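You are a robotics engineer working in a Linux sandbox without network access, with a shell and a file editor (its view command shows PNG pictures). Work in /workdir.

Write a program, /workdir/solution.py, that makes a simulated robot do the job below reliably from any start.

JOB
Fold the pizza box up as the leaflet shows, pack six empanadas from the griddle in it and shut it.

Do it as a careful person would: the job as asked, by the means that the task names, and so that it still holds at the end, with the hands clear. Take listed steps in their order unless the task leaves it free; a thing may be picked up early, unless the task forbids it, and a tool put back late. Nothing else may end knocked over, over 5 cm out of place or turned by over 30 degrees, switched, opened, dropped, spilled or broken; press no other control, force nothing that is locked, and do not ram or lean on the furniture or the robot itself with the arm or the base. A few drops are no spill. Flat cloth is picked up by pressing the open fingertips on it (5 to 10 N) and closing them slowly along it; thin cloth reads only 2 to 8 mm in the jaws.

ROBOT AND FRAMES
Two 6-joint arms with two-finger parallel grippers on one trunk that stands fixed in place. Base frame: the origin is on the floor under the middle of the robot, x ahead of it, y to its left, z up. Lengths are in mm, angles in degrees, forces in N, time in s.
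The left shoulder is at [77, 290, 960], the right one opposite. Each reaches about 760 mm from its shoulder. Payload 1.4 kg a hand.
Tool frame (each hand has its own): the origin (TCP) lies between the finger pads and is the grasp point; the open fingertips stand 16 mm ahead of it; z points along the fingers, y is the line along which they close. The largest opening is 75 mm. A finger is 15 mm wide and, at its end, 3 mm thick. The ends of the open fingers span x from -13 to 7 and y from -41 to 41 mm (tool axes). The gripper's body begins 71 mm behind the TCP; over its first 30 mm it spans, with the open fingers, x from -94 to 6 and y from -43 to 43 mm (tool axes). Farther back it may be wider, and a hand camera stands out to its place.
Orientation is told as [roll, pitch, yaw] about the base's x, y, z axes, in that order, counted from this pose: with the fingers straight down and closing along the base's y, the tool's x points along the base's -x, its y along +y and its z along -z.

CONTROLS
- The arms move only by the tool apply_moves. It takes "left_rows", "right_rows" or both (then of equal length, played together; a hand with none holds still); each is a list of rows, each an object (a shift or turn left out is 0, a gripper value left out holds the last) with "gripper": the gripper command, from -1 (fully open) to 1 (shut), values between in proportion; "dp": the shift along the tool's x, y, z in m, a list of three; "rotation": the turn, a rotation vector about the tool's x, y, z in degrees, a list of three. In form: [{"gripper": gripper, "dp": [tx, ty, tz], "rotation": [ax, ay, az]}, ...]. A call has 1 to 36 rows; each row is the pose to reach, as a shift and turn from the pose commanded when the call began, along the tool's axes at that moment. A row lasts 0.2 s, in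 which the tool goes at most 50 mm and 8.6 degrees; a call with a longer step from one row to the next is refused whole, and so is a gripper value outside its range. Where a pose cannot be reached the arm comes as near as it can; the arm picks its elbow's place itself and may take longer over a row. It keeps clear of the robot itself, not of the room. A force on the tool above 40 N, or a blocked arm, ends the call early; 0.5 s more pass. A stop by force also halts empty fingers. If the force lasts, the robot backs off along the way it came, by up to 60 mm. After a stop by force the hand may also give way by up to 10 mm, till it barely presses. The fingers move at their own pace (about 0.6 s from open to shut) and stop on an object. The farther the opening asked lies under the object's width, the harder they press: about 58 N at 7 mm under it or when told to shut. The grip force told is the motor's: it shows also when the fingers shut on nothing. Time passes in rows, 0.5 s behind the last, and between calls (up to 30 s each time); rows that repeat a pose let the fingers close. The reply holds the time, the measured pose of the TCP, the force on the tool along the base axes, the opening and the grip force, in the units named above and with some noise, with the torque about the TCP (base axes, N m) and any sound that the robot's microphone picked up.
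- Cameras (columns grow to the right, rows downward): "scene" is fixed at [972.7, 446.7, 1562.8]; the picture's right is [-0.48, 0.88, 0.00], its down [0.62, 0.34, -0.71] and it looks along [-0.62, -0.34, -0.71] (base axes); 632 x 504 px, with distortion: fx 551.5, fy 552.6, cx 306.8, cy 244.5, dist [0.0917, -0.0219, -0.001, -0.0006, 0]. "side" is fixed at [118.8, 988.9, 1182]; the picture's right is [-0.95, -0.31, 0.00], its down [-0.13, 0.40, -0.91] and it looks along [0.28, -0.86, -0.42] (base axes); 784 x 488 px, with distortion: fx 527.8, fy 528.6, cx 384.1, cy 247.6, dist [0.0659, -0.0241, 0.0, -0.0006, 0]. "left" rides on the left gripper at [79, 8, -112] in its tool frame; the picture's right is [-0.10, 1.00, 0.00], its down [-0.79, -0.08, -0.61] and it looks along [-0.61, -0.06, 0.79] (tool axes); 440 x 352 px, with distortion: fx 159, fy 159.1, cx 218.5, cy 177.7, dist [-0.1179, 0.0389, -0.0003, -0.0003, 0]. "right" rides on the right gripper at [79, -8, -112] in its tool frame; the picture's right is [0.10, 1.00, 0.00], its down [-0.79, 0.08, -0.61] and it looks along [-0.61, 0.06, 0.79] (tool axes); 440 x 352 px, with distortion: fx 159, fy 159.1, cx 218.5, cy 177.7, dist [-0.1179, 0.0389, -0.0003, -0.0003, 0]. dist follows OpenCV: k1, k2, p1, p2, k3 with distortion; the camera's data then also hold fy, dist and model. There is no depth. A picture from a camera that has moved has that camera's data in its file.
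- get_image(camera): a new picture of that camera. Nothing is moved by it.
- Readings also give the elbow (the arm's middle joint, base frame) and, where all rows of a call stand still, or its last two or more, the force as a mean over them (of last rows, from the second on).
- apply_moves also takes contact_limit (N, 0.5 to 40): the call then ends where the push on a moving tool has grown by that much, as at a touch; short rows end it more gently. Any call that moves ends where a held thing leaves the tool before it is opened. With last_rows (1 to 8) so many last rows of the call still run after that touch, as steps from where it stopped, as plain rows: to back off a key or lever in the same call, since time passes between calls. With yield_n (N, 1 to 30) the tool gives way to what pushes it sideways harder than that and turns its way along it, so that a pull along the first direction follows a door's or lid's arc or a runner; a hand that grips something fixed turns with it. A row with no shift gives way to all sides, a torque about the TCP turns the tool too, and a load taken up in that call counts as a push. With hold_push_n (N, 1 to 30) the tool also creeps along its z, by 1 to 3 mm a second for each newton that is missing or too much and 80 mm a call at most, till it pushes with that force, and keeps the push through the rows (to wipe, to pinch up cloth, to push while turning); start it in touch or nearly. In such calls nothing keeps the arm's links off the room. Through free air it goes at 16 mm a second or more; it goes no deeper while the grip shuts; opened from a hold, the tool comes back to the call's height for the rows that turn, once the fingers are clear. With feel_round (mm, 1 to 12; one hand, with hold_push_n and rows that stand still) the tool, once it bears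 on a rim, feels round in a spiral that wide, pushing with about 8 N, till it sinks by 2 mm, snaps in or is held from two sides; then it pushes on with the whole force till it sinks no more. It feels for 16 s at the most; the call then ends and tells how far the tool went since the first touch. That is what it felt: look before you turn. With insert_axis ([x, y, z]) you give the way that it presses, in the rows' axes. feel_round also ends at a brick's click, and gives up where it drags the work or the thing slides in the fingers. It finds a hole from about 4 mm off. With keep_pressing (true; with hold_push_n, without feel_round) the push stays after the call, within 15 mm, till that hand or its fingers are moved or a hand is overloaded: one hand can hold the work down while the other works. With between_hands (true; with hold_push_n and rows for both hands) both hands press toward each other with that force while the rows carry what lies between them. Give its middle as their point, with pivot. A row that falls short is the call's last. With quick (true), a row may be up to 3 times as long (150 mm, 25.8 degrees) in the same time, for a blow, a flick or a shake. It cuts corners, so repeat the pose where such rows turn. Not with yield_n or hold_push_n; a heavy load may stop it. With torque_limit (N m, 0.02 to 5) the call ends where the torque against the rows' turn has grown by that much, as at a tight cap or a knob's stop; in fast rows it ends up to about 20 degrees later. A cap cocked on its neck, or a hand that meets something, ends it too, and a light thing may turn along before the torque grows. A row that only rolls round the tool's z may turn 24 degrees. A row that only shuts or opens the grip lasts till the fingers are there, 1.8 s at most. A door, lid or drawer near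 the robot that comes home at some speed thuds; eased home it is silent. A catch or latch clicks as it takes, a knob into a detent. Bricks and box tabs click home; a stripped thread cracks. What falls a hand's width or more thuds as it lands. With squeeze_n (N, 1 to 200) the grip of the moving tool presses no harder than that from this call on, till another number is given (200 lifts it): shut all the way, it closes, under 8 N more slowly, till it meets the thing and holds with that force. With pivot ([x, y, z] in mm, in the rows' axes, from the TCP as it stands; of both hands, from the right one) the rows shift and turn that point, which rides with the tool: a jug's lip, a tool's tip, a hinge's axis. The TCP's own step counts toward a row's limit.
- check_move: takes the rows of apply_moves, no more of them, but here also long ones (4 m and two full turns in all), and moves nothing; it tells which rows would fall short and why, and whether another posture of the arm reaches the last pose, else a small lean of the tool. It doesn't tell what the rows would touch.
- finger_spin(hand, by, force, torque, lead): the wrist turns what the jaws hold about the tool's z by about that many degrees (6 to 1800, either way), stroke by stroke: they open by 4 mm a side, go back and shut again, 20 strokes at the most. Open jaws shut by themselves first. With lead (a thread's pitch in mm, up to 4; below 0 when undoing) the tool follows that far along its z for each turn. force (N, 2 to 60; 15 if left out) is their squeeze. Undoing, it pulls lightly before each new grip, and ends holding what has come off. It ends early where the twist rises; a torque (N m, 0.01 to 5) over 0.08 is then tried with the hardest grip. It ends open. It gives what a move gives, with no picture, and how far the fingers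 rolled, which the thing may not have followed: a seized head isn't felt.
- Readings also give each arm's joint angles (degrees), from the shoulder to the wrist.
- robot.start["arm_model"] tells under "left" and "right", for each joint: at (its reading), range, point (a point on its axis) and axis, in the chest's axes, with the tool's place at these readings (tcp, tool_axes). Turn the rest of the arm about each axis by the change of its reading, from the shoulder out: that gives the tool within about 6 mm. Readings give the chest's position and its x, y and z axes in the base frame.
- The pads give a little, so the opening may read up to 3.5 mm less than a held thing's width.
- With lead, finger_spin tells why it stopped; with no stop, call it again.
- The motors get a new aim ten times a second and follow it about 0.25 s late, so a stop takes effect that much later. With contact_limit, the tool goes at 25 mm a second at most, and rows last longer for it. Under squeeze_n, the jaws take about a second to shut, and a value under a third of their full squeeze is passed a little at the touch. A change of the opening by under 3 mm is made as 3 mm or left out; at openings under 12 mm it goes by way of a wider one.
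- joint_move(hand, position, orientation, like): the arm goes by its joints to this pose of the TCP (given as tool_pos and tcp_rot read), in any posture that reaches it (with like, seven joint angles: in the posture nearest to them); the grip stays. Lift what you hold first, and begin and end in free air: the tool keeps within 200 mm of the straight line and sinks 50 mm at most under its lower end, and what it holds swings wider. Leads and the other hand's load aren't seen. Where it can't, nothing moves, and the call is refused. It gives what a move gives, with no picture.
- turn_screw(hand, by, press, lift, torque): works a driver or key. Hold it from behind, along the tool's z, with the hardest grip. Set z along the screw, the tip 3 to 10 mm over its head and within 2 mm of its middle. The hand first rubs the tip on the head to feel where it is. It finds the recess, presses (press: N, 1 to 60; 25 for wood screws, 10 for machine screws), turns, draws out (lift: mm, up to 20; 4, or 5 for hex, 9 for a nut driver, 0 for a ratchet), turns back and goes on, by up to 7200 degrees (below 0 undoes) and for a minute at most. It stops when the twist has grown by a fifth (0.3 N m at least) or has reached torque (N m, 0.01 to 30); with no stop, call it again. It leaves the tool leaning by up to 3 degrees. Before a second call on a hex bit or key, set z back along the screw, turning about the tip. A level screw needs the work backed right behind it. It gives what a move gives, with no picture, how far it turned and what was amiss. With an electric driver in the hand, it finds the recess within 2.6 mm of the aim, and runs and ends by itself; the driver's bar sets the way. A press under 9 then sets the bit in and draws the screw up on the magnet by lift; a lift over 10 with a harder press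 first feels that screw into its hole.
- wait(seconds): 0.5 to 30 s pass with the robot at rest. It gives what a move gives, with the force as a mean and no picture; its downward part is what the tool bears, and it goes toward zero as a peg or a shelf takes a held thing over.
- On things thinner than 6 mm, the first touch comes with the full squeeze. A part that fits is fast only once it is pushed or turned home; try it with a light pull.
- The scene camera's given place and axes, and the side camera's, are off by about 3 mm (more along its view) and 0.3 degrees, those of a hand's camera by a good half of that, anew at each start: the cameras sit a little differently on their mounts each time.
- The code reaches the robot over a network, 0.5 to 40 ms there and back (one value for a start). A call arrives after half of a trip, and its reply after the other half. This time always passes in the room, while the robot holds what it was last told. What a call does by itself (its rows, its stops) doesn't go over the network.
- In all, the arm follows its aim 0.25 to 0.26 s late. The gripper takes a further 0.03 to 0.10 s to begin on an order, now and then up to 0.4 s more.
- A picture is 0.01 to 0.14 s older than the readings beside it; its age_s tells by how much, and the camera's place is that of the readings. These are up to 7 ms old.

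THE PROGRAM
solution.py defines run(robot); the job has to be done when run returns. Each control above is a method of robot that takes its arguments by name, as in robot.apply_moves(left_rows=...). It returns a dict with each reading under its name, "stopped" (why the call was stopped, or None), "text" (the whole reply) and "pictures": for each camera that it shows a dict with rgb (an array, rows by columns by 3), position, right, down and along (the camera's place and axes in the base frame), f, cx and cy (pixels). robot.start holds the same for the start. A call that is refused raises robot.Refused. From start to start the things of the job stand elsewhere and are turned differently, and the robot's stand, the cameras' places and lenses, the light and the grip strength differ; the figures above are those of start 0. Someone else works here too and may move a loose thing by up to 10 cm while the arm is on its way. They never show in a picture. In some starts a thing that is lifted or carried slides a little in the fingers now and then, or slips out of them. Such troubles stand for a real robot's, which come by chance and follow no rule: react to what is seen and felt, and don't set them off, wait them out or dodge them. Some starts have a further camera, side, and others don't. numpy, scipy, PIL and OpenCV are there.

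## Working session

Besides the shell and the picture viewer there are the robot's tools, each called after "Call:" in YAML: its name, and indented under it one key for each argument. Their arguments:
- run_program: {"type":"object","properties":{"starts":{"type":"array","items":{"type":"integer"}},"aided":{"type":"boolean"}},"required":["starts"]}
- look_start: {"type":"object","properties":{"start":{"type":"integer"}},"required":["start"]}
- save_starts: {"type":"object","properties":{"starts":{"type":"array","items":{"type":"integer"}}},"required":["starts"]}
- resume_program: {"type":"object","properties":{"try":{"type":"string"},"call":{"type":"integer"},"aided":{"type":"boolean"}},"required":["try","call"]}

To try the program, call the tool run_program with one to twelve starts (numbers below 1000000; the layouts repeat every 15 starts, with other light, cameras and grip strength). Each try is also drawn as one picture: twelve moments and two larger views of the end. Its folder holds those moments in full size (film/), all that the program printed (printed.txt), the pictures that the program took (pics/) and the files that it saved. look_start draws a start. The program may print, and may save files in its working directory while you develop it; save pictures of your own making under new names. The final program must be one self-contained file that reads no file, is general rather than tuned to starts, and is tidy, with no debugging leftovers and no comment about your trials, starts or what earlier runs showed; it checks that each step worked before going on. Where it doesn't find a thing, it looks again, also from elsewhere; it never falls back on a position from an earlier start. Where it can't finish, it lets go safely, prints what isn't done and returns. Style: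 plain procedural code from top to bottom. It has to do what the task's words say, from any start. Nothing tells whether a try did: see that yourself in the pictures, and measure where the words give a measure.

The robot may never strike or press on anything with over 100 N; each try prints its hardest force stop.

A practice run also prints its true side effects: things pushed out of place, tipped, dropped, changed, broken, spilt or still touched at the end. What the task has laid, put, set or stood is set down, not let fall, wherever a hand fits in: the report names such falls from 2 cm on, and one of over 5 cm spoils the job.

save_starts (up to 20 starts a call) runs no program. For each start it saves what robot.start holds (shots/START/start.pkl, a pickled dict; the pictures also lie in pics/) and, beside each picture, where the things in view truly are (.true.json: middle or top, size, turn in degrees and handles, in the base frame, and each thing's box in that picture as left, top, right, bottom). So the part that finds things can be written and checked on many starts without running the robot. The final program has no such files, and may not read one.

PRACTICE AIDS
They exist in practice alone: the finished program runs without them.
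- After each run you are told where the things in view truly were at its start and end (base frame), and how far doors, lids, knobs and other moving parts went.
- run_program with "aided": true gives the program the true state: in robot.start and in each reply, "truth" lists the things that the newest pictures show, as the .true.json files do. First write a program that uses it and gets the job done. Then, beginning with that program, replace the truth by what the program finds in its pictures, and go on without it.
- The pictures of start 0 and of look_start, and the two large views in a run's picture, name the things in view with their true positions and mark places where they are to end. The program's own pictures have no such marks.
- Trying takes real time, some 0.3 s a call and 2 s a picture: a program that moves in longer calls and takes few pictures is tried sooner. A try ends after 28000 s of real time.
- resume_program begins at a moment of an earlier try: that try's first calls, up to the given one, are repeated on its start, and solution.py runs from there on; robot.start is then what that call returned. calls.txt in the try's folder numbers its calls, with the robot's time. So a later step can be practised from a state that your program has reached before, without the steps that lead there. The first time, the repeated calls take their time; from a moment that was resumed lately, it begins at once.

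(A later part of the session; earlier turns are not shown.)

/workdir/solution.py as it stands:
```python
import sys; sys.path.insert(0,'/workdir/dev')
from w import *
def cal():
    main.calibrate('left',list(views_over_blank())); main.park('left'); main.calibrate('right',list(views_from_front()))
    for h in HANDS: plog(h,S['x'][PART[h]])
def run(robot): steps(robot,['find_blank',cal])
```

```bash
cd /workdir; cat src/b_sight.py
```

```text
# ---------------------------------------------------------------- what is estimated
# One Kalman filter holds the box's pose, its creases' angles, the arms' errors and the errors of
# the cameras' mounts. Every picture of the box improves all of them.

def layout():
    """Each part's slice of the state, and the spread of all before anything is seen."""
    arm = [2] * 6 + [.1, .1, .8, .8] + [4] * 3 + [.5] * 3 + [.5] * 3 + [.4] * 3 + [1.5] * 3 + [.2] * 3
    parts = {'box': [8, 8, 8, 1.5], 'creases': [.2] * len(CREASES), 'left': arm, 'right': arm,
             'scene': [3] * 3 + [.3] * 3, 'side': [3] * 3 + [.3] * 3,
             'shake': [.6] * 3 + [.15] * 3 + [.3]}
    ends = np.cumsum([len(part) for part in parts.values()])
    slices = {name: slice(end - len(parts[name]), end) for name, end in zip(parts, ends)}
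    return slices, np.concatenate(list(parts.values()))


PART, SPREAD = layout()
CREASE = {name: PART['creases'].start + i for i, name in enumerate(CREASES)}
ROUGH_TABLE = 740


def angle(name):
    return S['x'][CREASE[name]]


def box_frame(x=None):
    x = S['x'] if x is None else x
    return x[:3], rz(x[3])


def to_box(p):
    c, R = box_frame()
    return (p - c) @ R


def believe(index, value, spread):
    """Forget what was known of these entries of the state and start from this."""
    index = np.arange(len(SPREAD))[index]
    S['x'][index] = value
    S['cov'][index, :] = S['cov'][:, index] = 0
    S['cov'][index, index] = np.square(spread)


def true_pose(hand, p, R, x=None):
    """Where the tool is when it reads p, R: joints' offsets, sag, the arm's seat, the hand's seat."""
    e = (S['x'] if x is None else x)[PART[hand]]
    q = inverse(hand, p, R)
    _, _, points, axes = links(hand, q)
    middles = np.vstack([(points[1:4] + points[2:5]) / 2, points[4] + 70 * R[:, 2]])
    weights = np.outer(vec(1.3, 1, .8, .9) * 9.81e-3, DOWN)
    loads = [np.cross(middles[k:] - points[k + 1], weights[k:]).sum(0) @ axes[k + 1] for k in range(4)]
    p, R = forward(hand, q + e[:6] + np.r_[0, loads * e[6:10], 0])
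    seat = turned(e[13:16])
    p = seat @ (p + R @ e[16:19] - SHOULDER[hand]) + SHOULDER[hand] + e[10:13]
    return p, seat @ R @ turned(e[19:22])


def reading_for(hand, p, R):
    """What the tool must read to be truly at p, R."""
    a, A = p, R
    for _ in range(3):
        b, B = true_pose(hand, a, A)
        a, A = a + p - b, R @ B.T @ A
    return a, A


def read_pose(hand):
    reply = S['reply']
    R = Rotation.from_euler('xyz', reply[hand + '_tcp_rot'], degrees=True).as_matrix() @ FINGERS_DOWN
    return np.array(reply[hand + '_tool_pos'], float), R


def opening(hand):
    return S['reply'][hand + '_gripper_width']


def tip_of(hand, finger=0):
    """A fingertip (1 or -1), or the middle between both, in the box frame."""
    p, R = true_pose(hand, *read_pose(hand))
    return to_box(p + R @ [0, finger * opening(hand) / 2, TIP])


def panel_frames(x):
    """For each panel, the turn and shift that take it from the flat blank to where it is."""
    c, R = box_frame(x)
    frames = {'base': (R, c + UP * CARD / 2)}
    for name in CREASES:
        parent, point, axis, _ = PANELS[name]
        fold, p = turned(vec(*axis, 0) * x[CREASE[name]]), vec(*point, 0)
        R, t = frames[parent]
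        frames[name] = (R @ fold, t + R @ (p - fold @ p))
    return frames


# ---------------------------------------------------------------- pictures

def shot_of(name, picture):
    """A picture, with how white and how brown its pixels are and where the own hand hides the view."""
    rgb = picture['rgb'].astype(np.float32)
    shot = dict(name=name, picture=picture, rgb=rgb, white=rgb[..., 2] - .4 * rgb[..., 0],
                brown=1 - (rgb[..., 2] + 8) / (rgb[..., 0] + 8), clear=np.ones(rgb.shape[:2], np.float32))
    u, _, vt = np.linalg.svd(np.c_[picture['right'], picture['down'], picture['along']])
    shot['told'] = (np.array(picture['position'], float), u @ vt)
    if name in HANDS:
        p, R = shot['tool'] = read_pose(name)
        w = opening(name) / 2
        outline = [(x, s * y, z) for s in (-1, 1) for x, y, z in
                   ((10, w + 7, 20), (-10, w + 7, 20), (10, w + 32, -55), (10, 50, -60), (10, 60, -100), (0, 45, -140))]
        pixels, _ = project(shot, shot['told'], p + np.array(outline) @ R.T)
        cv2.fillConvexPoly(shot['clear'], cv2.convexHull(np.clip(pixels, -999, 999).astype(np.int32)), 0)
    shot['clear'][:3] = shot['clear'][-3:] = shot['clear'][:, :3] = shot['clear'][:, -3:] = 0
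    return shot


def snap(name):
    return shot_of(name, S['robot'].get_image(camera=name)['pictures'][name])


def camera_of(shot, x):
    """The camera's true place and axes."""
    name, (c, A) = shot['name'], shot['told']
    e = x[PART[name]][-6:]
    if name in HANDS:
        (p0, R0), (p, R) = shot['tool'], true_pose(name, *shot['tool'], x)
        c, A = p + R @ (R0.T @ (c - p0) + e[:3]), R @ turned(e[3:]) @ R0.T @ A
    else:
        c, A = c + e[:3], turned(e[3:]) @ A
    shake = x[PART['shake']]
    return c + shake[:3], turned(shake[3:6]) @ A


def project(shot, camera, points):
    """Pixels of these points, and which of them lie before the lens."""
    picture = shot['picture']
    d = (points - camera[0]) @ camera[1]
    depth = np.maximum(d[..., 2], 1)
    x, y = d[..., 0] / depth, d[..., 1] / depth
    ahead = x * x + y * y < 4.8
    r2 = np.minimum(x * x + y * y, 4.8)
    k1, k2, p1, p2, k3 = picture.get('dist', [0] * 5)
    k = 1 + r2 * (k1 + r2 * (k2 + r2 * k3))
    column = picture['f'] * (x * k + 2 * p1 * x * y + p2 * (r2 + 2 * x * x)) + picture['cx']
    row = picture.get('fy', picture['f']) * (y * k + p1 * (r2 + 2 * y * y) + 2 * p2 * x * y) + picture['cy']
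    return np.stack([column, row], -1), ahead & (d[..., 2] > 1)


def lookup(image, pixels):
    grid = np.clip(pixels, -9, 9999).astype(np.float32)
    if grid.size == 0:
        return np.zeros(grid.shape[:-1])
    if grid.ndim == 2:
        return cv2.remap(image, grid[None], None, cv2.INTER_LINEAR)[0]
    return cv2.remap(image, grid, None, cv2.INTER_LINEAR)


def cast(frames, eye, rays):
    """How far each ray gets, whether it ends on white card, and on which panel and plane."""
    reach, white, struck = np.full(len(rays), 1e9), np.zeros(len(rays), bool), np.full((len(rays), 2), -1)
    for index, name in enumerate(NAMES):
        (R, t), (planes, whites, _) = frames[name], SLABS[name]
        normals = planes[:, :3] @ R.T
        slope = rays @ normals.T
        way = (planes[:, 3] - normals @ (eye - t)) / np.where(abs(slope) < 1e-9, 1e-9, slope)
        entries = np.where(slope < 0, way, -1e9)
        plane, entry = entries.argmax(1), entries.max(1)
        hit = (entry < np.where(slope < 0, 1e9, way).min(1)) & (entry > 0) & (entry < reach)
        reach[hit], white[hit] = entry[hit], whites[plane[hit]]
        struck[hit, 0], struck[hit, 1] = index, plane[hit]
    return reach, white, struck


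def outline_in(shot, x, panels, camera=None):
    """Rim points where the picture should show white card beside a cut edge or the table."""
    camera, frames = camera or camera_of(shot, x), panel_frames(x)
    crease = RIM[:, 7].astype(int)
    bent = (crease == 0) | (x[PART['creases']][crease - 1] > 25)
    rim = RIM[bent & np.isin(RIM[:, 6], [NAMES.index(name) for name in panels])]
    panel = rim[:, 6].astype(int)
    R, t = (np.array([frames[name][k] for name in NAMES])[panel] for k in (0, 1))
    points, along = np.einsum('nij,nj->ni', R, rim[:, :3]) + t, np.einsum('nij,nj->ni', R, rim[:, 3:6])
    pixels, ahead = project(shot, camera, points)
    keep = ahead & (lookup(shot['clear'], pixels) > .9)
    rim, panel, points, along, pixels = rim[keep], panel[keep], points[keep], along[keep], pixels[keep]
    distance = np.linalg.norm(points - camera[0], axis=1)
    ray = unit(points - camera[0])
    across = unit(np.cross(along, ray))
    beside = across * .8 / shot['picture']['f']
    reach, white, struck = cast(frames, camera[0], np.vstack([ray, ray + beside, ray - beside]))
    n = len(points)
    plus, minus = white[n:2 * n], white[2 * n:]
    face = np.where(plus[:, None], struck[n:2 * n], struck[2 * n:])
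    far_rim = (face[:, 0] == panel) & (face[:, 1] == (rim[:, 2] > 0))
    keep = (reach[:n] > distance - 1.5) & (plus != minus) & ~far_rim & (abs((ray * along).sum(1)) < .96)
    across = np.where(plus[:, None], -across, across)
    tangent = unit(project(shot, camera, points + along)[0] - pixels)
    normal = np.c_[-tangent[:, 1], tangent[:, 0]]
    normal *= np.sign(((project(shot, camera, points + across)[0] - pixels) * normal).sum(1))[:, None]
    return dict(points=points[keep], along=along[keep], across=across[keep], pixels=pixels[keep],
                normal=normal[keep], panel=panel[keep])


def edges_near(shot, seen, span):
    """For each point: the offset of the best step from white to brown within span, and its height."""
    offsets = np.arange(-span - 3, span + 3.01, .5)
    grid = seen['pixels'][:, None] + seen['normal'][:, None] * offsets[:, None]
    white, brown, clear = (lookup(shot[key], grid) for key in ('white', 'brown', 'clear'))
    step = white[:, 4:-8] - white[:, 8:-4]
    browner = np.maximum(brown[:, 8:-4], brown[:, 11:-1]) - brown[:, 1:-11]
    score = np.where((browner > .07) & (clear[:, 6:-6] > .9), step, 0) * (1 - .4 * (offsets[6:-6] / span) ** 2)
    k = np.clip(score.argmax(1), 1, step.shape[1] - 2)
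    rows = np.arange(len(k))
    before, peak, after = step[rows, k - 1], step[rows, k], step[rows, k + 1]
    fine = np.clip(.5 * (before - after) / np.minimum(before - 2 * peak + after, -1e-6), -1, 1)
    found = (score[rows, k] > 0) & (peak >= before) & (peak >= after)
    return offsets[6:-6][k] + .5 * fine, np.where(found, peak, 0)


def sensitivity(shot, x, seen):
    """How far each point moves along its normal in the picture for each entry of the state."""
    camera, frames, points = camera_of(shot, x), panel_frames(x), seen['points']
    g = np.stack([((project(shot, camera, points + d)[0] - seen['pixels']) * seen['normal']).sum(1)
                  for d in np.eye(3) * .1], 1) / .1
    H = np.zeros((len(points), len(x)))
    H[:, :3], H[:, 3] = g, np.radians((g * np.cross(UP, points - x[:3])).sum(1))
    for name in CREASES:
        (R, t), (_, point, axis, _) = frames[name], PANELS[name]
        moved = np.isin(seen['panel'], [NAMES.index(n) for n in carried_by(name)])
        swing = np.cross(R @ vec(*axis, 0), points - t - R @ vec(*point, 0))
        H[:, CREASE[name]] = moved * np.radians((g * swing).sum(1))
    by_camera = -np.c_[g, np.radians(np.cross(points - camera[0], g))]
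    for i in range(PART[shot['name']].start, PART[shot['name']].stop):
        c, A = camera_of(shot, x + .01 * np.eye(len(x))[i])
        H[:, i] = by_camera @ np.r_[c - camera[0], turn_of(A @ camera[1].T)] / .01
    H[:, PART['shake']] = np.c_[by_camera, np.ones(len(points))]
    return H


def fit(shot, panels=NAMES):
    """Improve the state by one picture. Returns how many rim points were found, and of how many."""
    believe(PART['shake'], 0, SPREAD[PART['shake']])
    prior, information = S['x'].copy(), np.linalg.inv(S['cov'])
    x, cov, span = prior, S['cov'], None
    for settled in range(-6, 2):
        seen = outline_in(shot, x, panels)
        if len(seen['points']) < 8:
            return 0, 0
        H = sensitivity(shot, x, seen)
        if span is None:
            span = np.clip(2.5 * np.percentile(np.sqrt(((H @ cov) * H).sum(1)), 80), 3, 26).round()
        offset, height = edges_near(shot, seen, span)
        weight, change, scale = (height > 10) / .8 ** 2, np.zeros(len(x)), max(.6, span / 6)
        miss = offset - x[-1]
        for softer in (3, 2, 1, 1):
            W = weight / (1 + ((miss - H @ change) / (softer * scale)) ** 2) / max(1, scale) ** 2
            cov = np.linalg.inv(information + H.T @ (W[:, None] * H))
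            change = cov @ (H.T @ (W * miss) - information @ (x - prior))
        x = x + change
        found = int(((height > 10) & (abs(miss - H @ change) < 1.2)).sum())
        if span == 3 and abs(H @ change).max() < 1:
            break
        span = max(3, round(span * .6))
    if found >= .4 * len(miss):
        S['x'], S['cov'] = x, cov
    believe(PART['shake'], 0, SPREAD[PART['shake']])
    return found, len(miss)


# ---------------------------------------------------------------- the table from above

CELL, MAP_CORNER, MAP_SIZE = 2.5, vec(40, -620), (380, 560)
GRID = np.stack(np.meshgrid(*(MAP_CORNER[k] + CELL * np.arange(MAP_SIZE[k]) for k in (0, 1)), indexing='ij'), -1)


def from_above(shot, key, height):
    """A picture's layer laid on the level plane at this height over the table, and where it shows that."""
    points = np.dstack([GRID, np.full(MAP_SIZE, S['x'][2] + height)])
    pixels, ahead = project(shot, camera_of(shot, S['x']), points)
    return lookup(shot[key], pixels), ahead & (lookup(shot['clear'], pixels) > .9)


def on_map(image, points):
    cells = np.rint((points[..., :2] - MAP_CORNER) / CELL).astype(int)
    return image[np.clip(cells[..., 0], 0, MAP_SIZE[0] - 1), np.clip(cells[..., 1], 0, MAP_SIZE[1] - 1)]


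def search_pose(shots, panels, reach, swing, step):
    """Try the box all over this range of places and turns, and believe the best."""
    x = S['x']
    line = np.arange(-reach, reach + .1, step)
    shifts = np.stack(np.meshgrid(line, line), -1).reshape(-1, 1, 2).astype(np.float32)
    turns = np.arange(-swing, swing + .1, step / 4)
    score = np.zeros((len(turns), len(shifts)))
    for shot in shots:
        white, shown = from_above(shot, 'white', CARD)
        white = cv2.GaussianBlur(np.clip(white, 0, 70), None, .5 * step / CELL)
        white[~shown] = np.nan
        eye = camera_of(shot, x)[0]
        seen = outline_in(shot, x, panels)
        level = np.flatnonzero(abs(seen['along'][:, 2]) < .3)
        level = level[::1 + len(level) // 110]
        points, out = seen['points'][level], np.cross(UP, seen['along'][level])
        out *= np.sign(((project(shot, (eye, camera_of(shot, x)[1]), points + out)[0] - seen['pixels'][level])
                        * seen['normal'][level]).sum(1))[:, None]
        parallax = ((eye[2] - x[2] - CARD) / np.maximum(eye[2] - points[:, 2], 20))[:, None]
        for i, turn in enumerate(turns):
            centred = (points - x[:3]) @ rz(turn).T + x[:3] - eye
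            spots = eye[:2] + (centred[:, :2] + shifts) * parallax
            aside = step * (out @ rz(turn).T)[:, :2]
            drop = on_map(white, spots - aside) - on_map(white, spots + aside)
            score[i] += np.nansum(np.clip(drop, -20, 40) - 6, 1)
    i, k = np.unravel_index(score.argmax(), score.shape)
    believe([0, 1, 3], np.r_[x[:2] + shifts[k, 0], x[3] + turns[i]], [step * .6, step * .6, step / 6])


def search_crease(shots, name, low, high, panels):
    """Try a crease at every angle of this range, and believe the best."""
    x, cameras = S['x'].copy(), [camera_of(shot, S['x']) for shot in shots]
    angles, scores = np.arange(low, high + .1, 2.5), []
    for a in angles:
        x[CREASE[name]], score = a, 0
        for shot, camera in zip(shots, cameras):
            seen = outline_in(shot, x, panels, camera)
            if len(seen['points']):
                offset, height = edges_near(shot, seen, 3)
                score += (np.clip(height / 25, 0, 1) * np.exp(-(offset / 2) ** 2) - .3).sum()
        scores.append(score)
    believe(CREASE[name], angles[np.argmax(scores)], 3)
    return max(scores)
```

```bash
cd /workdir; cat src/c_motion.py src/d_survey.py src/z_run.py; cat dev/w.py
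```

```text
# ---------------------------------------------------------------- moving

def at(tip, R, w=None, finger=0, ask=None, push=(0, 0, 0), other=(0, 0, 0)):
    """A waypoint in the box frame: this finger's tip (0: the middle) at opening w, bearing on what
    it touches with push, and the other finger with other. ask is the opening ordered, if not w."""
    return dict(tip=np.array(tip, float), R=R, w=w, finger=finger, ask=w if ask is None else ask,
                push=np.array(push, float), other=np.array(other, float))


def joints_for(hand, way):
    """The joint readings at a waypoint, and the lag that makes its forces."""
    c, B = box_frame()
    R = B @ way['R']
    near, far = (R @ [0, s * way['finger'] * (way['w'] or 0) / 2, TIP] for s in (1, -1))
    q = inverse(hand, *reading_for(hand, c + B @ way['tip'] - near, R))
    push, other = B @ way['push'], B @ way['other']
    return q, lag_for(hand, q, push + other, (np.cross(near, push) + np.cross(far, other)) / 1000)


def reaches(hand, *ways, spare=2):
    return all(room(joints_for(hand, way)[0]) > spare for way in ways)


def aim_at(hand, way, extra):
    q, lag = joints_for(hand, way)
    if room(q) < -4:
        raise Trouble('out of reach of the %s arm' % hand)
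    lag = lag + extra
    lag *= min(1, MOST_LAG / max(abs(lag).max(), 1e-6))
    return (*forward(hand, np.clip(q + lag, LOW, HIGH)), way['ask'], lag)


def in_steps(start, aims, step, turn):
    rows, (p0, R0) = [], start
    for p, R, ask, lag in aims:
        swing = turn_of(R0.T @ R)
        n = int(max(1, np.ceil(np.linalg.norm(p - p0) / step), np.ceil(np.linalg.norm(swing) / turn)))
        rows += [(p0 + (p - p0) * i / n, R0 @ turned(swing * i / n), ask, lag) for i in range(1, n + 1)]
        p0, R0 = p, R
    return rows


def row_from(start, p, R, ask):
    row = dict(dp=(start[1].T @ (p - start[0]) / 1000).tolist(), rotation=turn_of(start[1].T @ R).tolist())
    if ask is not None:
        row['gripper'] = float(np.clip(1 - ask / 37.5, -1, 1))
    return row


def hear(reply):
    S['reply'] = reply
    S['clicks'] += sum(line.count('click') for line in reply['text'].split('\n') if 'heard' in line)


def play(aims, step=30, turn=7, may_slip=True, **options):
    """Drive the hands through their aims. Card that slips from the pads stops a call: carry on."""
    paths = {hand: in_steps(S['aim'][hand], aims[hand], step, turn) for hand in aims}
    count, done, slips = max(map(len, paths.values())), 0, 0
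    paths = {hand: path + path[-1:] * (count - len(path)) for hand, path in paths.items()}
    while done < count:
        leads = {hand: in_steps(S['aim'][hand], path[done:done + 1], 45, 8) for hand, path in paths.items()}
        lead = max(map(len, leads.values()))
        upto, rows = min(count, done + 37 - lead), {}
        for hand, path in paths.items():
            part = leads[hand] + leads[hand][-1:] * (lead - len(leads[hand])) + path[done + 1:upto]
            rows[hand + '_rows'] = [row_from(S['aim'][hand], *row[:3]) for row in part]
            S['aim'][hand] = part[-1][:2]
        hear(S['robot'].apply_moves(**rows, **options))
        stopped = S['reply']['stopped']
        if stopped and 'left the tool' in stopped and may_slip and slips < 8:
            row = re.search(r'row (\d+)', stopped)
            slips, done = slips + 1, min(count - 1, done + max(0, int(row.group(1)) - lead if row else 0))
            for hand in HANDS:
                lag = paths[hand][done][3] if hand in aims else 0
                paths.setdefault(hand, [(*S['aim'][hand], None, 0)] * count)
                S['aim'][hand] = forward(hand, inverse(hand, *read_pose(hand)) + .7 * lag)
        elif stopped or 'out of reach' in S['reply']['text']:
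            for hand in HANDS if stopped else paths:
                S['aim'][hand] = read_pose(hand)
            raise Trouble(stopped or 'a move fell short')
        else:
            done = upto


def move(hand, *ways, **options):
    play({hand: [aim_at(hand, way, 0) for way in ways]}, **options)


def press_on(hand, way, gain=.5, **options):
    """Move against a load of unknown size, adding the lag that earlier such moves have left."""
    play({hand: [aim_at(hand, way, S['lag'])]}, **options)
    behind = joints_for(hand, way)[0] - inverse(hand, *read_pose(hand))
    S['lag'] = np.clip(S['lag'] + gain * behind, -MOST_LAG, MOST_LAG)
    return tip_of(hand, way['finger']) - way['tip']


def dwell(seconds):
    hear(S['robot'].wait(seconds=seconds))


def in_free_air(hand):
    """A free hand is where it is aimed, so a stop's effect on the aim can be read off."""
    (p, R), (p0, R0) = read_pose(hand), S['aim'][hand]
    if np.linalg.norm(p - p0) > 4 or np.linalg.norm(turn_of(R @ R0.T)) > 2:
        S['aim'][hand] = p, R


def travel(hand, way, **options):
    """Go straight through free air, turning the hand the way round that its joints allow."""
    in_free_air(hand)
    p0, R0 = S['aim'][hand]
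    p1, R1, ask, _ = aim_at(hand, way, 0)
    q0, q1, aims = inverse(hand, p0, R0), inverse(hand, p1, R1), []
    n = int(max(1, np.ceil(np.linalg.norm(p1 - p0) / 40), np.ceil(abs(q1 - q0).max() / 6.5)))
    for s in np.arange(1, n + 1) / n:
        q = inverse(hand, p0 + (p1 - p0) * s, forward(hand, q0 + (q1 - q0) * s)[1])
        aims.append((*forward(hand, np.clip(q, LOW, HIGH)), ask, 0))
    play({hand: aims + aims[-1:]}, step=48, turn=8.4, **options)
    in_free_air(hand)


def in_room(p, R, w=None, **more):
    """A waypoint given in the base frame."""
    return at(to_box(np.array(p, float)), box_frame()[1].T @ R, w, **more)


def leaning(hand, tip, lean, heading):
    """Tool axes in the box frame, the fingers leaning away from the shoulder to reach farther."""
    d = np.array(tip, float) - to_box(SHOULDER[hand])
    away = atan(d[1], d[0])
    return rz(away) @ ry(-lean) @ rz(heading - away) @ FINGERS_DOWN


def park(hand):
    travel(hand, in_room((270, -SIGN[hand] * 450, S['x'][2] + 230), ori(0, 0, -10), 75))


# ---------------------------------------------------------------- looking

def note_clear_table(shot):
    """Count for each spot of the table how often it was seen, and how often as bare wood."""
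    brown, shown = from_above(shot, 'brown', 0)
    eye = camera_of(shot, S['x'])[0]
    shown &= np.linalg.norm(GRID - eye[:2], axis=-1) < 1.5 * (eye[2] - S['x'][2])
    S['seen'] += shown
    S['bare'] += shown & (brown > .36)


def find_blank():
    """Search the first pictures for the flat blank, and look again if they don't show it."""
    shots = [shot_of(name, picture) for name, picture in S['reply']['pictures'].items()]
    S['fixed'] = [shot['name'] for shot in shots if shot['name'] not in HANDS]
    for attempt in range(3):
        fixed = [shot for shot in shots if shot['name'] in S['fixed']]
        believe(slice(0, 4), (420, 150, ROUGH_TABLE, 0), SPREAD[:4])
        search_pose(fixed + shots[-1:] * (attempt > 0), NAMES, 240, 90, 12)
        search_pose(fixed, NAMES, 16, 5, 4)
        found, of = np.sum([fit(shot) for shot in fixed], 0)
        if found > max(120, .45 * of):
            for shot in shots:
                if shot['name'] in HANDS:
                    fit(shot)
                note_clear_table(shot)
            return
        travel('left', in_room((300, 200 + 150 * attempt, ROUGH_TABLE + 280), ori(), 75))
        shots = [snap(name) for name in S['fixed'] + ['left']]
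    raise Trouble('the flat box was not found')


def calibrate(hand, views):
    """Look at the box from many postures, so that the arm's errors become known."""
    good = 0
    for view in views:
        if reaches(hand, view):
            travel(hand, view)
            shot = snap(hand)
            found, of = fit(shot)
            good += found > max(40, .6 * of)
            note_clear_table(shot)
    return good


def views_over_blank():
    c, B = box_frame()
    for v, z, heading, roll, pitch in (
            (0, 150, 0, 0, 0), (-120, 100, 0, 0, -20), (-60, 100, -55, 0, -20), (-130, 110, -90, 0, 0),
            (40, 100, -90, 25, -5), (100, 100, -90, -25, 0), (260, 90, -80, 0, -5), (330, 110, -30, 0, -25),
            (350, 100, 0, 35, -20), (270, 100, 0, -35, -15), (330, 110, 60, 0, 0), (130, 100, 55, 0, -15),
            (130, 90, 0, 0, 0)):
        p = c + B @ vec(0, v, z)
        yield in_room((np.clip(p[0] + 40 * cos(heading) - 20, 330, 430), p[1], p[2]), ori(heading, roll, pitch), 75)


def views_from_front():
    for tip, R in (((0, -200, 160), ori(0, 0, -15)), ((-40, -160, 120), ori(-30, 0, -15)),
                   ((20, -140, 110), ori(0, 40, -28)), ((20, -120, 120), ori(0, 0, -30)),
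                   ((0, -100, 120), ori(50, 0, -35)), ((-50, -130, 110), ori(90, 15, -20)),
                   ((-40, -170, 130), ori(90, -15, 0)), ((0, -260, 110), ori(20, -10, -10)),
                   ((90, -280, 110), ori(0, 15, -30)), ((-20, -300, 110), ori(10, 25, 0))):
        yield at(tip, R, 75)


def begin(robot):
    S.clear()
    S.update(robot=robot, reply=robot.start, x=np.zeros(len(SPREAD)), cov=np.diag(SPREAD ** 2), clicks=0,
             lag=np.zeros(6), seen=np.zeros(MAP_SIZE), bare=np.zeros(MAP_SIZE))
    S['aim'] = {hand: read_pose(hand) for hand in HANDS}
"dev wrapper: logging against the truth, saved shots, checkpoints"
import sys,os,time,pickle,copy,traceback; sys.path[:0]=['/workdir']
import numpy as np, main
from main import *
np.set_printoptions(precision=1,suppress=True,linewidth=220)
LOG=open('log.txt','w',buffering=1); T0=time.time(); D=dict(n=0,truth={},prev={},shots=[],emp=[],grid=None)
def plog(*a): print(*a,file=LOG)
SHORT={'left side':'LS','right side':'RS','left front ear':'LFE','right front ear':'RFE','left back ear':'LBE','right back ear':'RBE','front wall':'FW','wall top':'WT','inner wall':'IW','back wall':'BW','lid':'LID','left lid wing':'LW','right lid wing':'RW','lid flap':'LF'}
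def absorb(r):
    T=r.get('truth')
    if not T: return
    D['T']=T
    for t in T:
        if t['name']=='pizza box': D['truth']['box']=(*[round(a) for a in t['centre']],round(t['yaw']),round(t['tilt']))
        elif 'now' in t and t['name'][10:] in SHORT: D['truth'][SHORT[t['name'][10:]]]=int(round(t['now']))
def changes():
    s=' '.join('%s=%s'%(k,str(v).replace(' ','')) for k,v in D['truth'].items() if D['prev'].get(k,0)!=v); D['prev'].update(D['truth']); return s
class Spy:
    def __init__(s,r): s.r=r; s.start=r.start; s.Refused=r.Refused
    def __getattr__(s,k):
        def f(**a):
            D['n']+=1; r=getattr(s.r,k)(**a); absorb(r)
            if k=='get_image': D['last']=D['n']; return r
            who=[fr.name for fr in traceback.extract_stack() if fr.filename.endswith(('main.py','solution.py')) and fr.name not in('play','move','press_on','dwell','run')]
            line=[fr.lineno for fr in traceback.extract_stack() if fr.filename.endswith('main.py') and fr.name not in('play','move','press_on','dwell','travel')]
            old=S['reply']; S['reply']=r; t='%d %s:%s '%(D['n'],'/'.join(who[-2:]),line[-1] if line else '')
            for h in HANDS:
                if h+'_rows' in a:
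                    q=inverse(h,*read_pose(h)); p,R,P,A=links(h,q); J=np.c_[np.cross(A,(p-P)/1000),A]
                    F=np.linalg.solve(J,SPRING*(inverse(h,*S['aim'][h])-q))[:3]@box_frame()[1]; I=lambda x:str(np.round(x).astype(int).tolist()).replace(' ','')
                    t+='%s%s%s F%s w%.0f/%.0f '%(h[0],I(tip_of(h,-1)),I(tip_of(h,1)) if opening(h)>4 else '',I(F),opening(h),r[h+'_grasp_force'])
            S['reply']=old
            extra=[l.replace('approached as far as the arm can','')[:150] for l in r['text'].split('\n') if l and not l.startswith(('stops so far','clock','left_','right_','chest','left joints','right joints'))]
            plog(('.' if 'travel' in who and not extra else '')+t+changes(),*extra); return r
        return f
def keep(): return {k:copy.deepcopy(v) for k,v in S.items() if k not in('robot','reply')}
def lean(r): return {k:v for k,v in r.items() if k not in('pictures','arm_model')}
_snap=main.snap
def snap(name):
    s=_snap(name); s['n']=D['last']
    D['shots'].append(dict(n=D['last'],name=name,pic={k:v for k,v in s['picture'].items() if k!='rgb'},reply=lean(S['reply']),x=S['x'].copy(),cov=S['cov'].astype(np.float64),truth=dict(D['truth']),T=D.get('T')))
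    return s
main.snap=snap
_fit=main.fit
def fit(shot,*a,**k):
    r=_fit(shot,*a,**k); plog('.  fit',shot['name'],shot.get('n'),'%d/%d'%tuple(r),S['x'][:4]); return r
main.fit=fit
def report(tag=''):
    b=D['truth'].get('box'); x=S['x']
    plog('>> %s t%.0f/%.0f'%(tag,S['reply']['clock'],time.time()-T0),'box %.0f,%.0f,%.0f'%tuple(x[[0,1,3]]),'err',np.round(x[[0,1,3]]-np.array(b)[[0,1,3]]) if b else None,
         ' '.join('%s %.0f(%s)'%(SHORT[n],angle(n),D['truth'].get(SHORT[n])) for n in CREASES if abs(angle(n)-D['truth'].get(SHORT[n],0))>3),changes())
def wrap(name,after=None):
    f=getattr(main,name)
    def g(*a,**k):
        if after is None: plog('==',name,*[x for x in a if isinstance(x,(str,int,float))],*[x['name'] for x in a if isinstance(x,dict) and 'name' in x],k or '')
        try: r=f(*a,**k)
        except Trouble as e: plog('!!',name,str(e)[:100]); raise
        if after: report('%s%s'%(name,'' if r is None or isinstance(r,(list,dict)) else ' -> %s'%(r,)))
        return r
    setattr(main,name,g)
for n in('look','calibrate','find_blank'):
    if hasattr(main,n): wrap(n,True)
for n in getattr(main,'__dict__').copy():
    if n in 'crack raise_flap squeeze shove fold_ear hold nudge crease_front sweep lock seat pack_one lift_lid raise_lid tuck back_off'.split(): wrap(n)
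def mark(name):
    plog('MARK',name,D['n']); pickle.dump(dict(S=keep(),D={k:D[k] for k in('n','truth','prev')}),open('mark_%s.pkl'%name,'wb'))
def start(robot,resume=None):
    main.begin(Spy(robot)); absorb(robot.start)
    if resume:
        import glob
        d=pickle.load(open(glob.glob('/workdir/runs/%s*/mark_%s.pkl'%tuple(resume))[0],'rb')); S.update(d['S']); D.update(d['D'])
def finish():
    pickle.dump(D['shots'],open('shots.pkl','wb')); pickle.dump(keep(),open('state.pkl','wb')); report('END')
def steps(robot,names,resume=None):
    start(robot,resume)
    try:
        for n in names:
            (getattr(main,n) if isinstance(n,str) else n)()
            if isinstance(n,str): mark(n)
    except Exception as e:
        plog('!!!!',traceback.format_exc()[-600:] if not isinstance(e,Trouble) else e); print('FAILED',str(e)[:100])
    finish()
```

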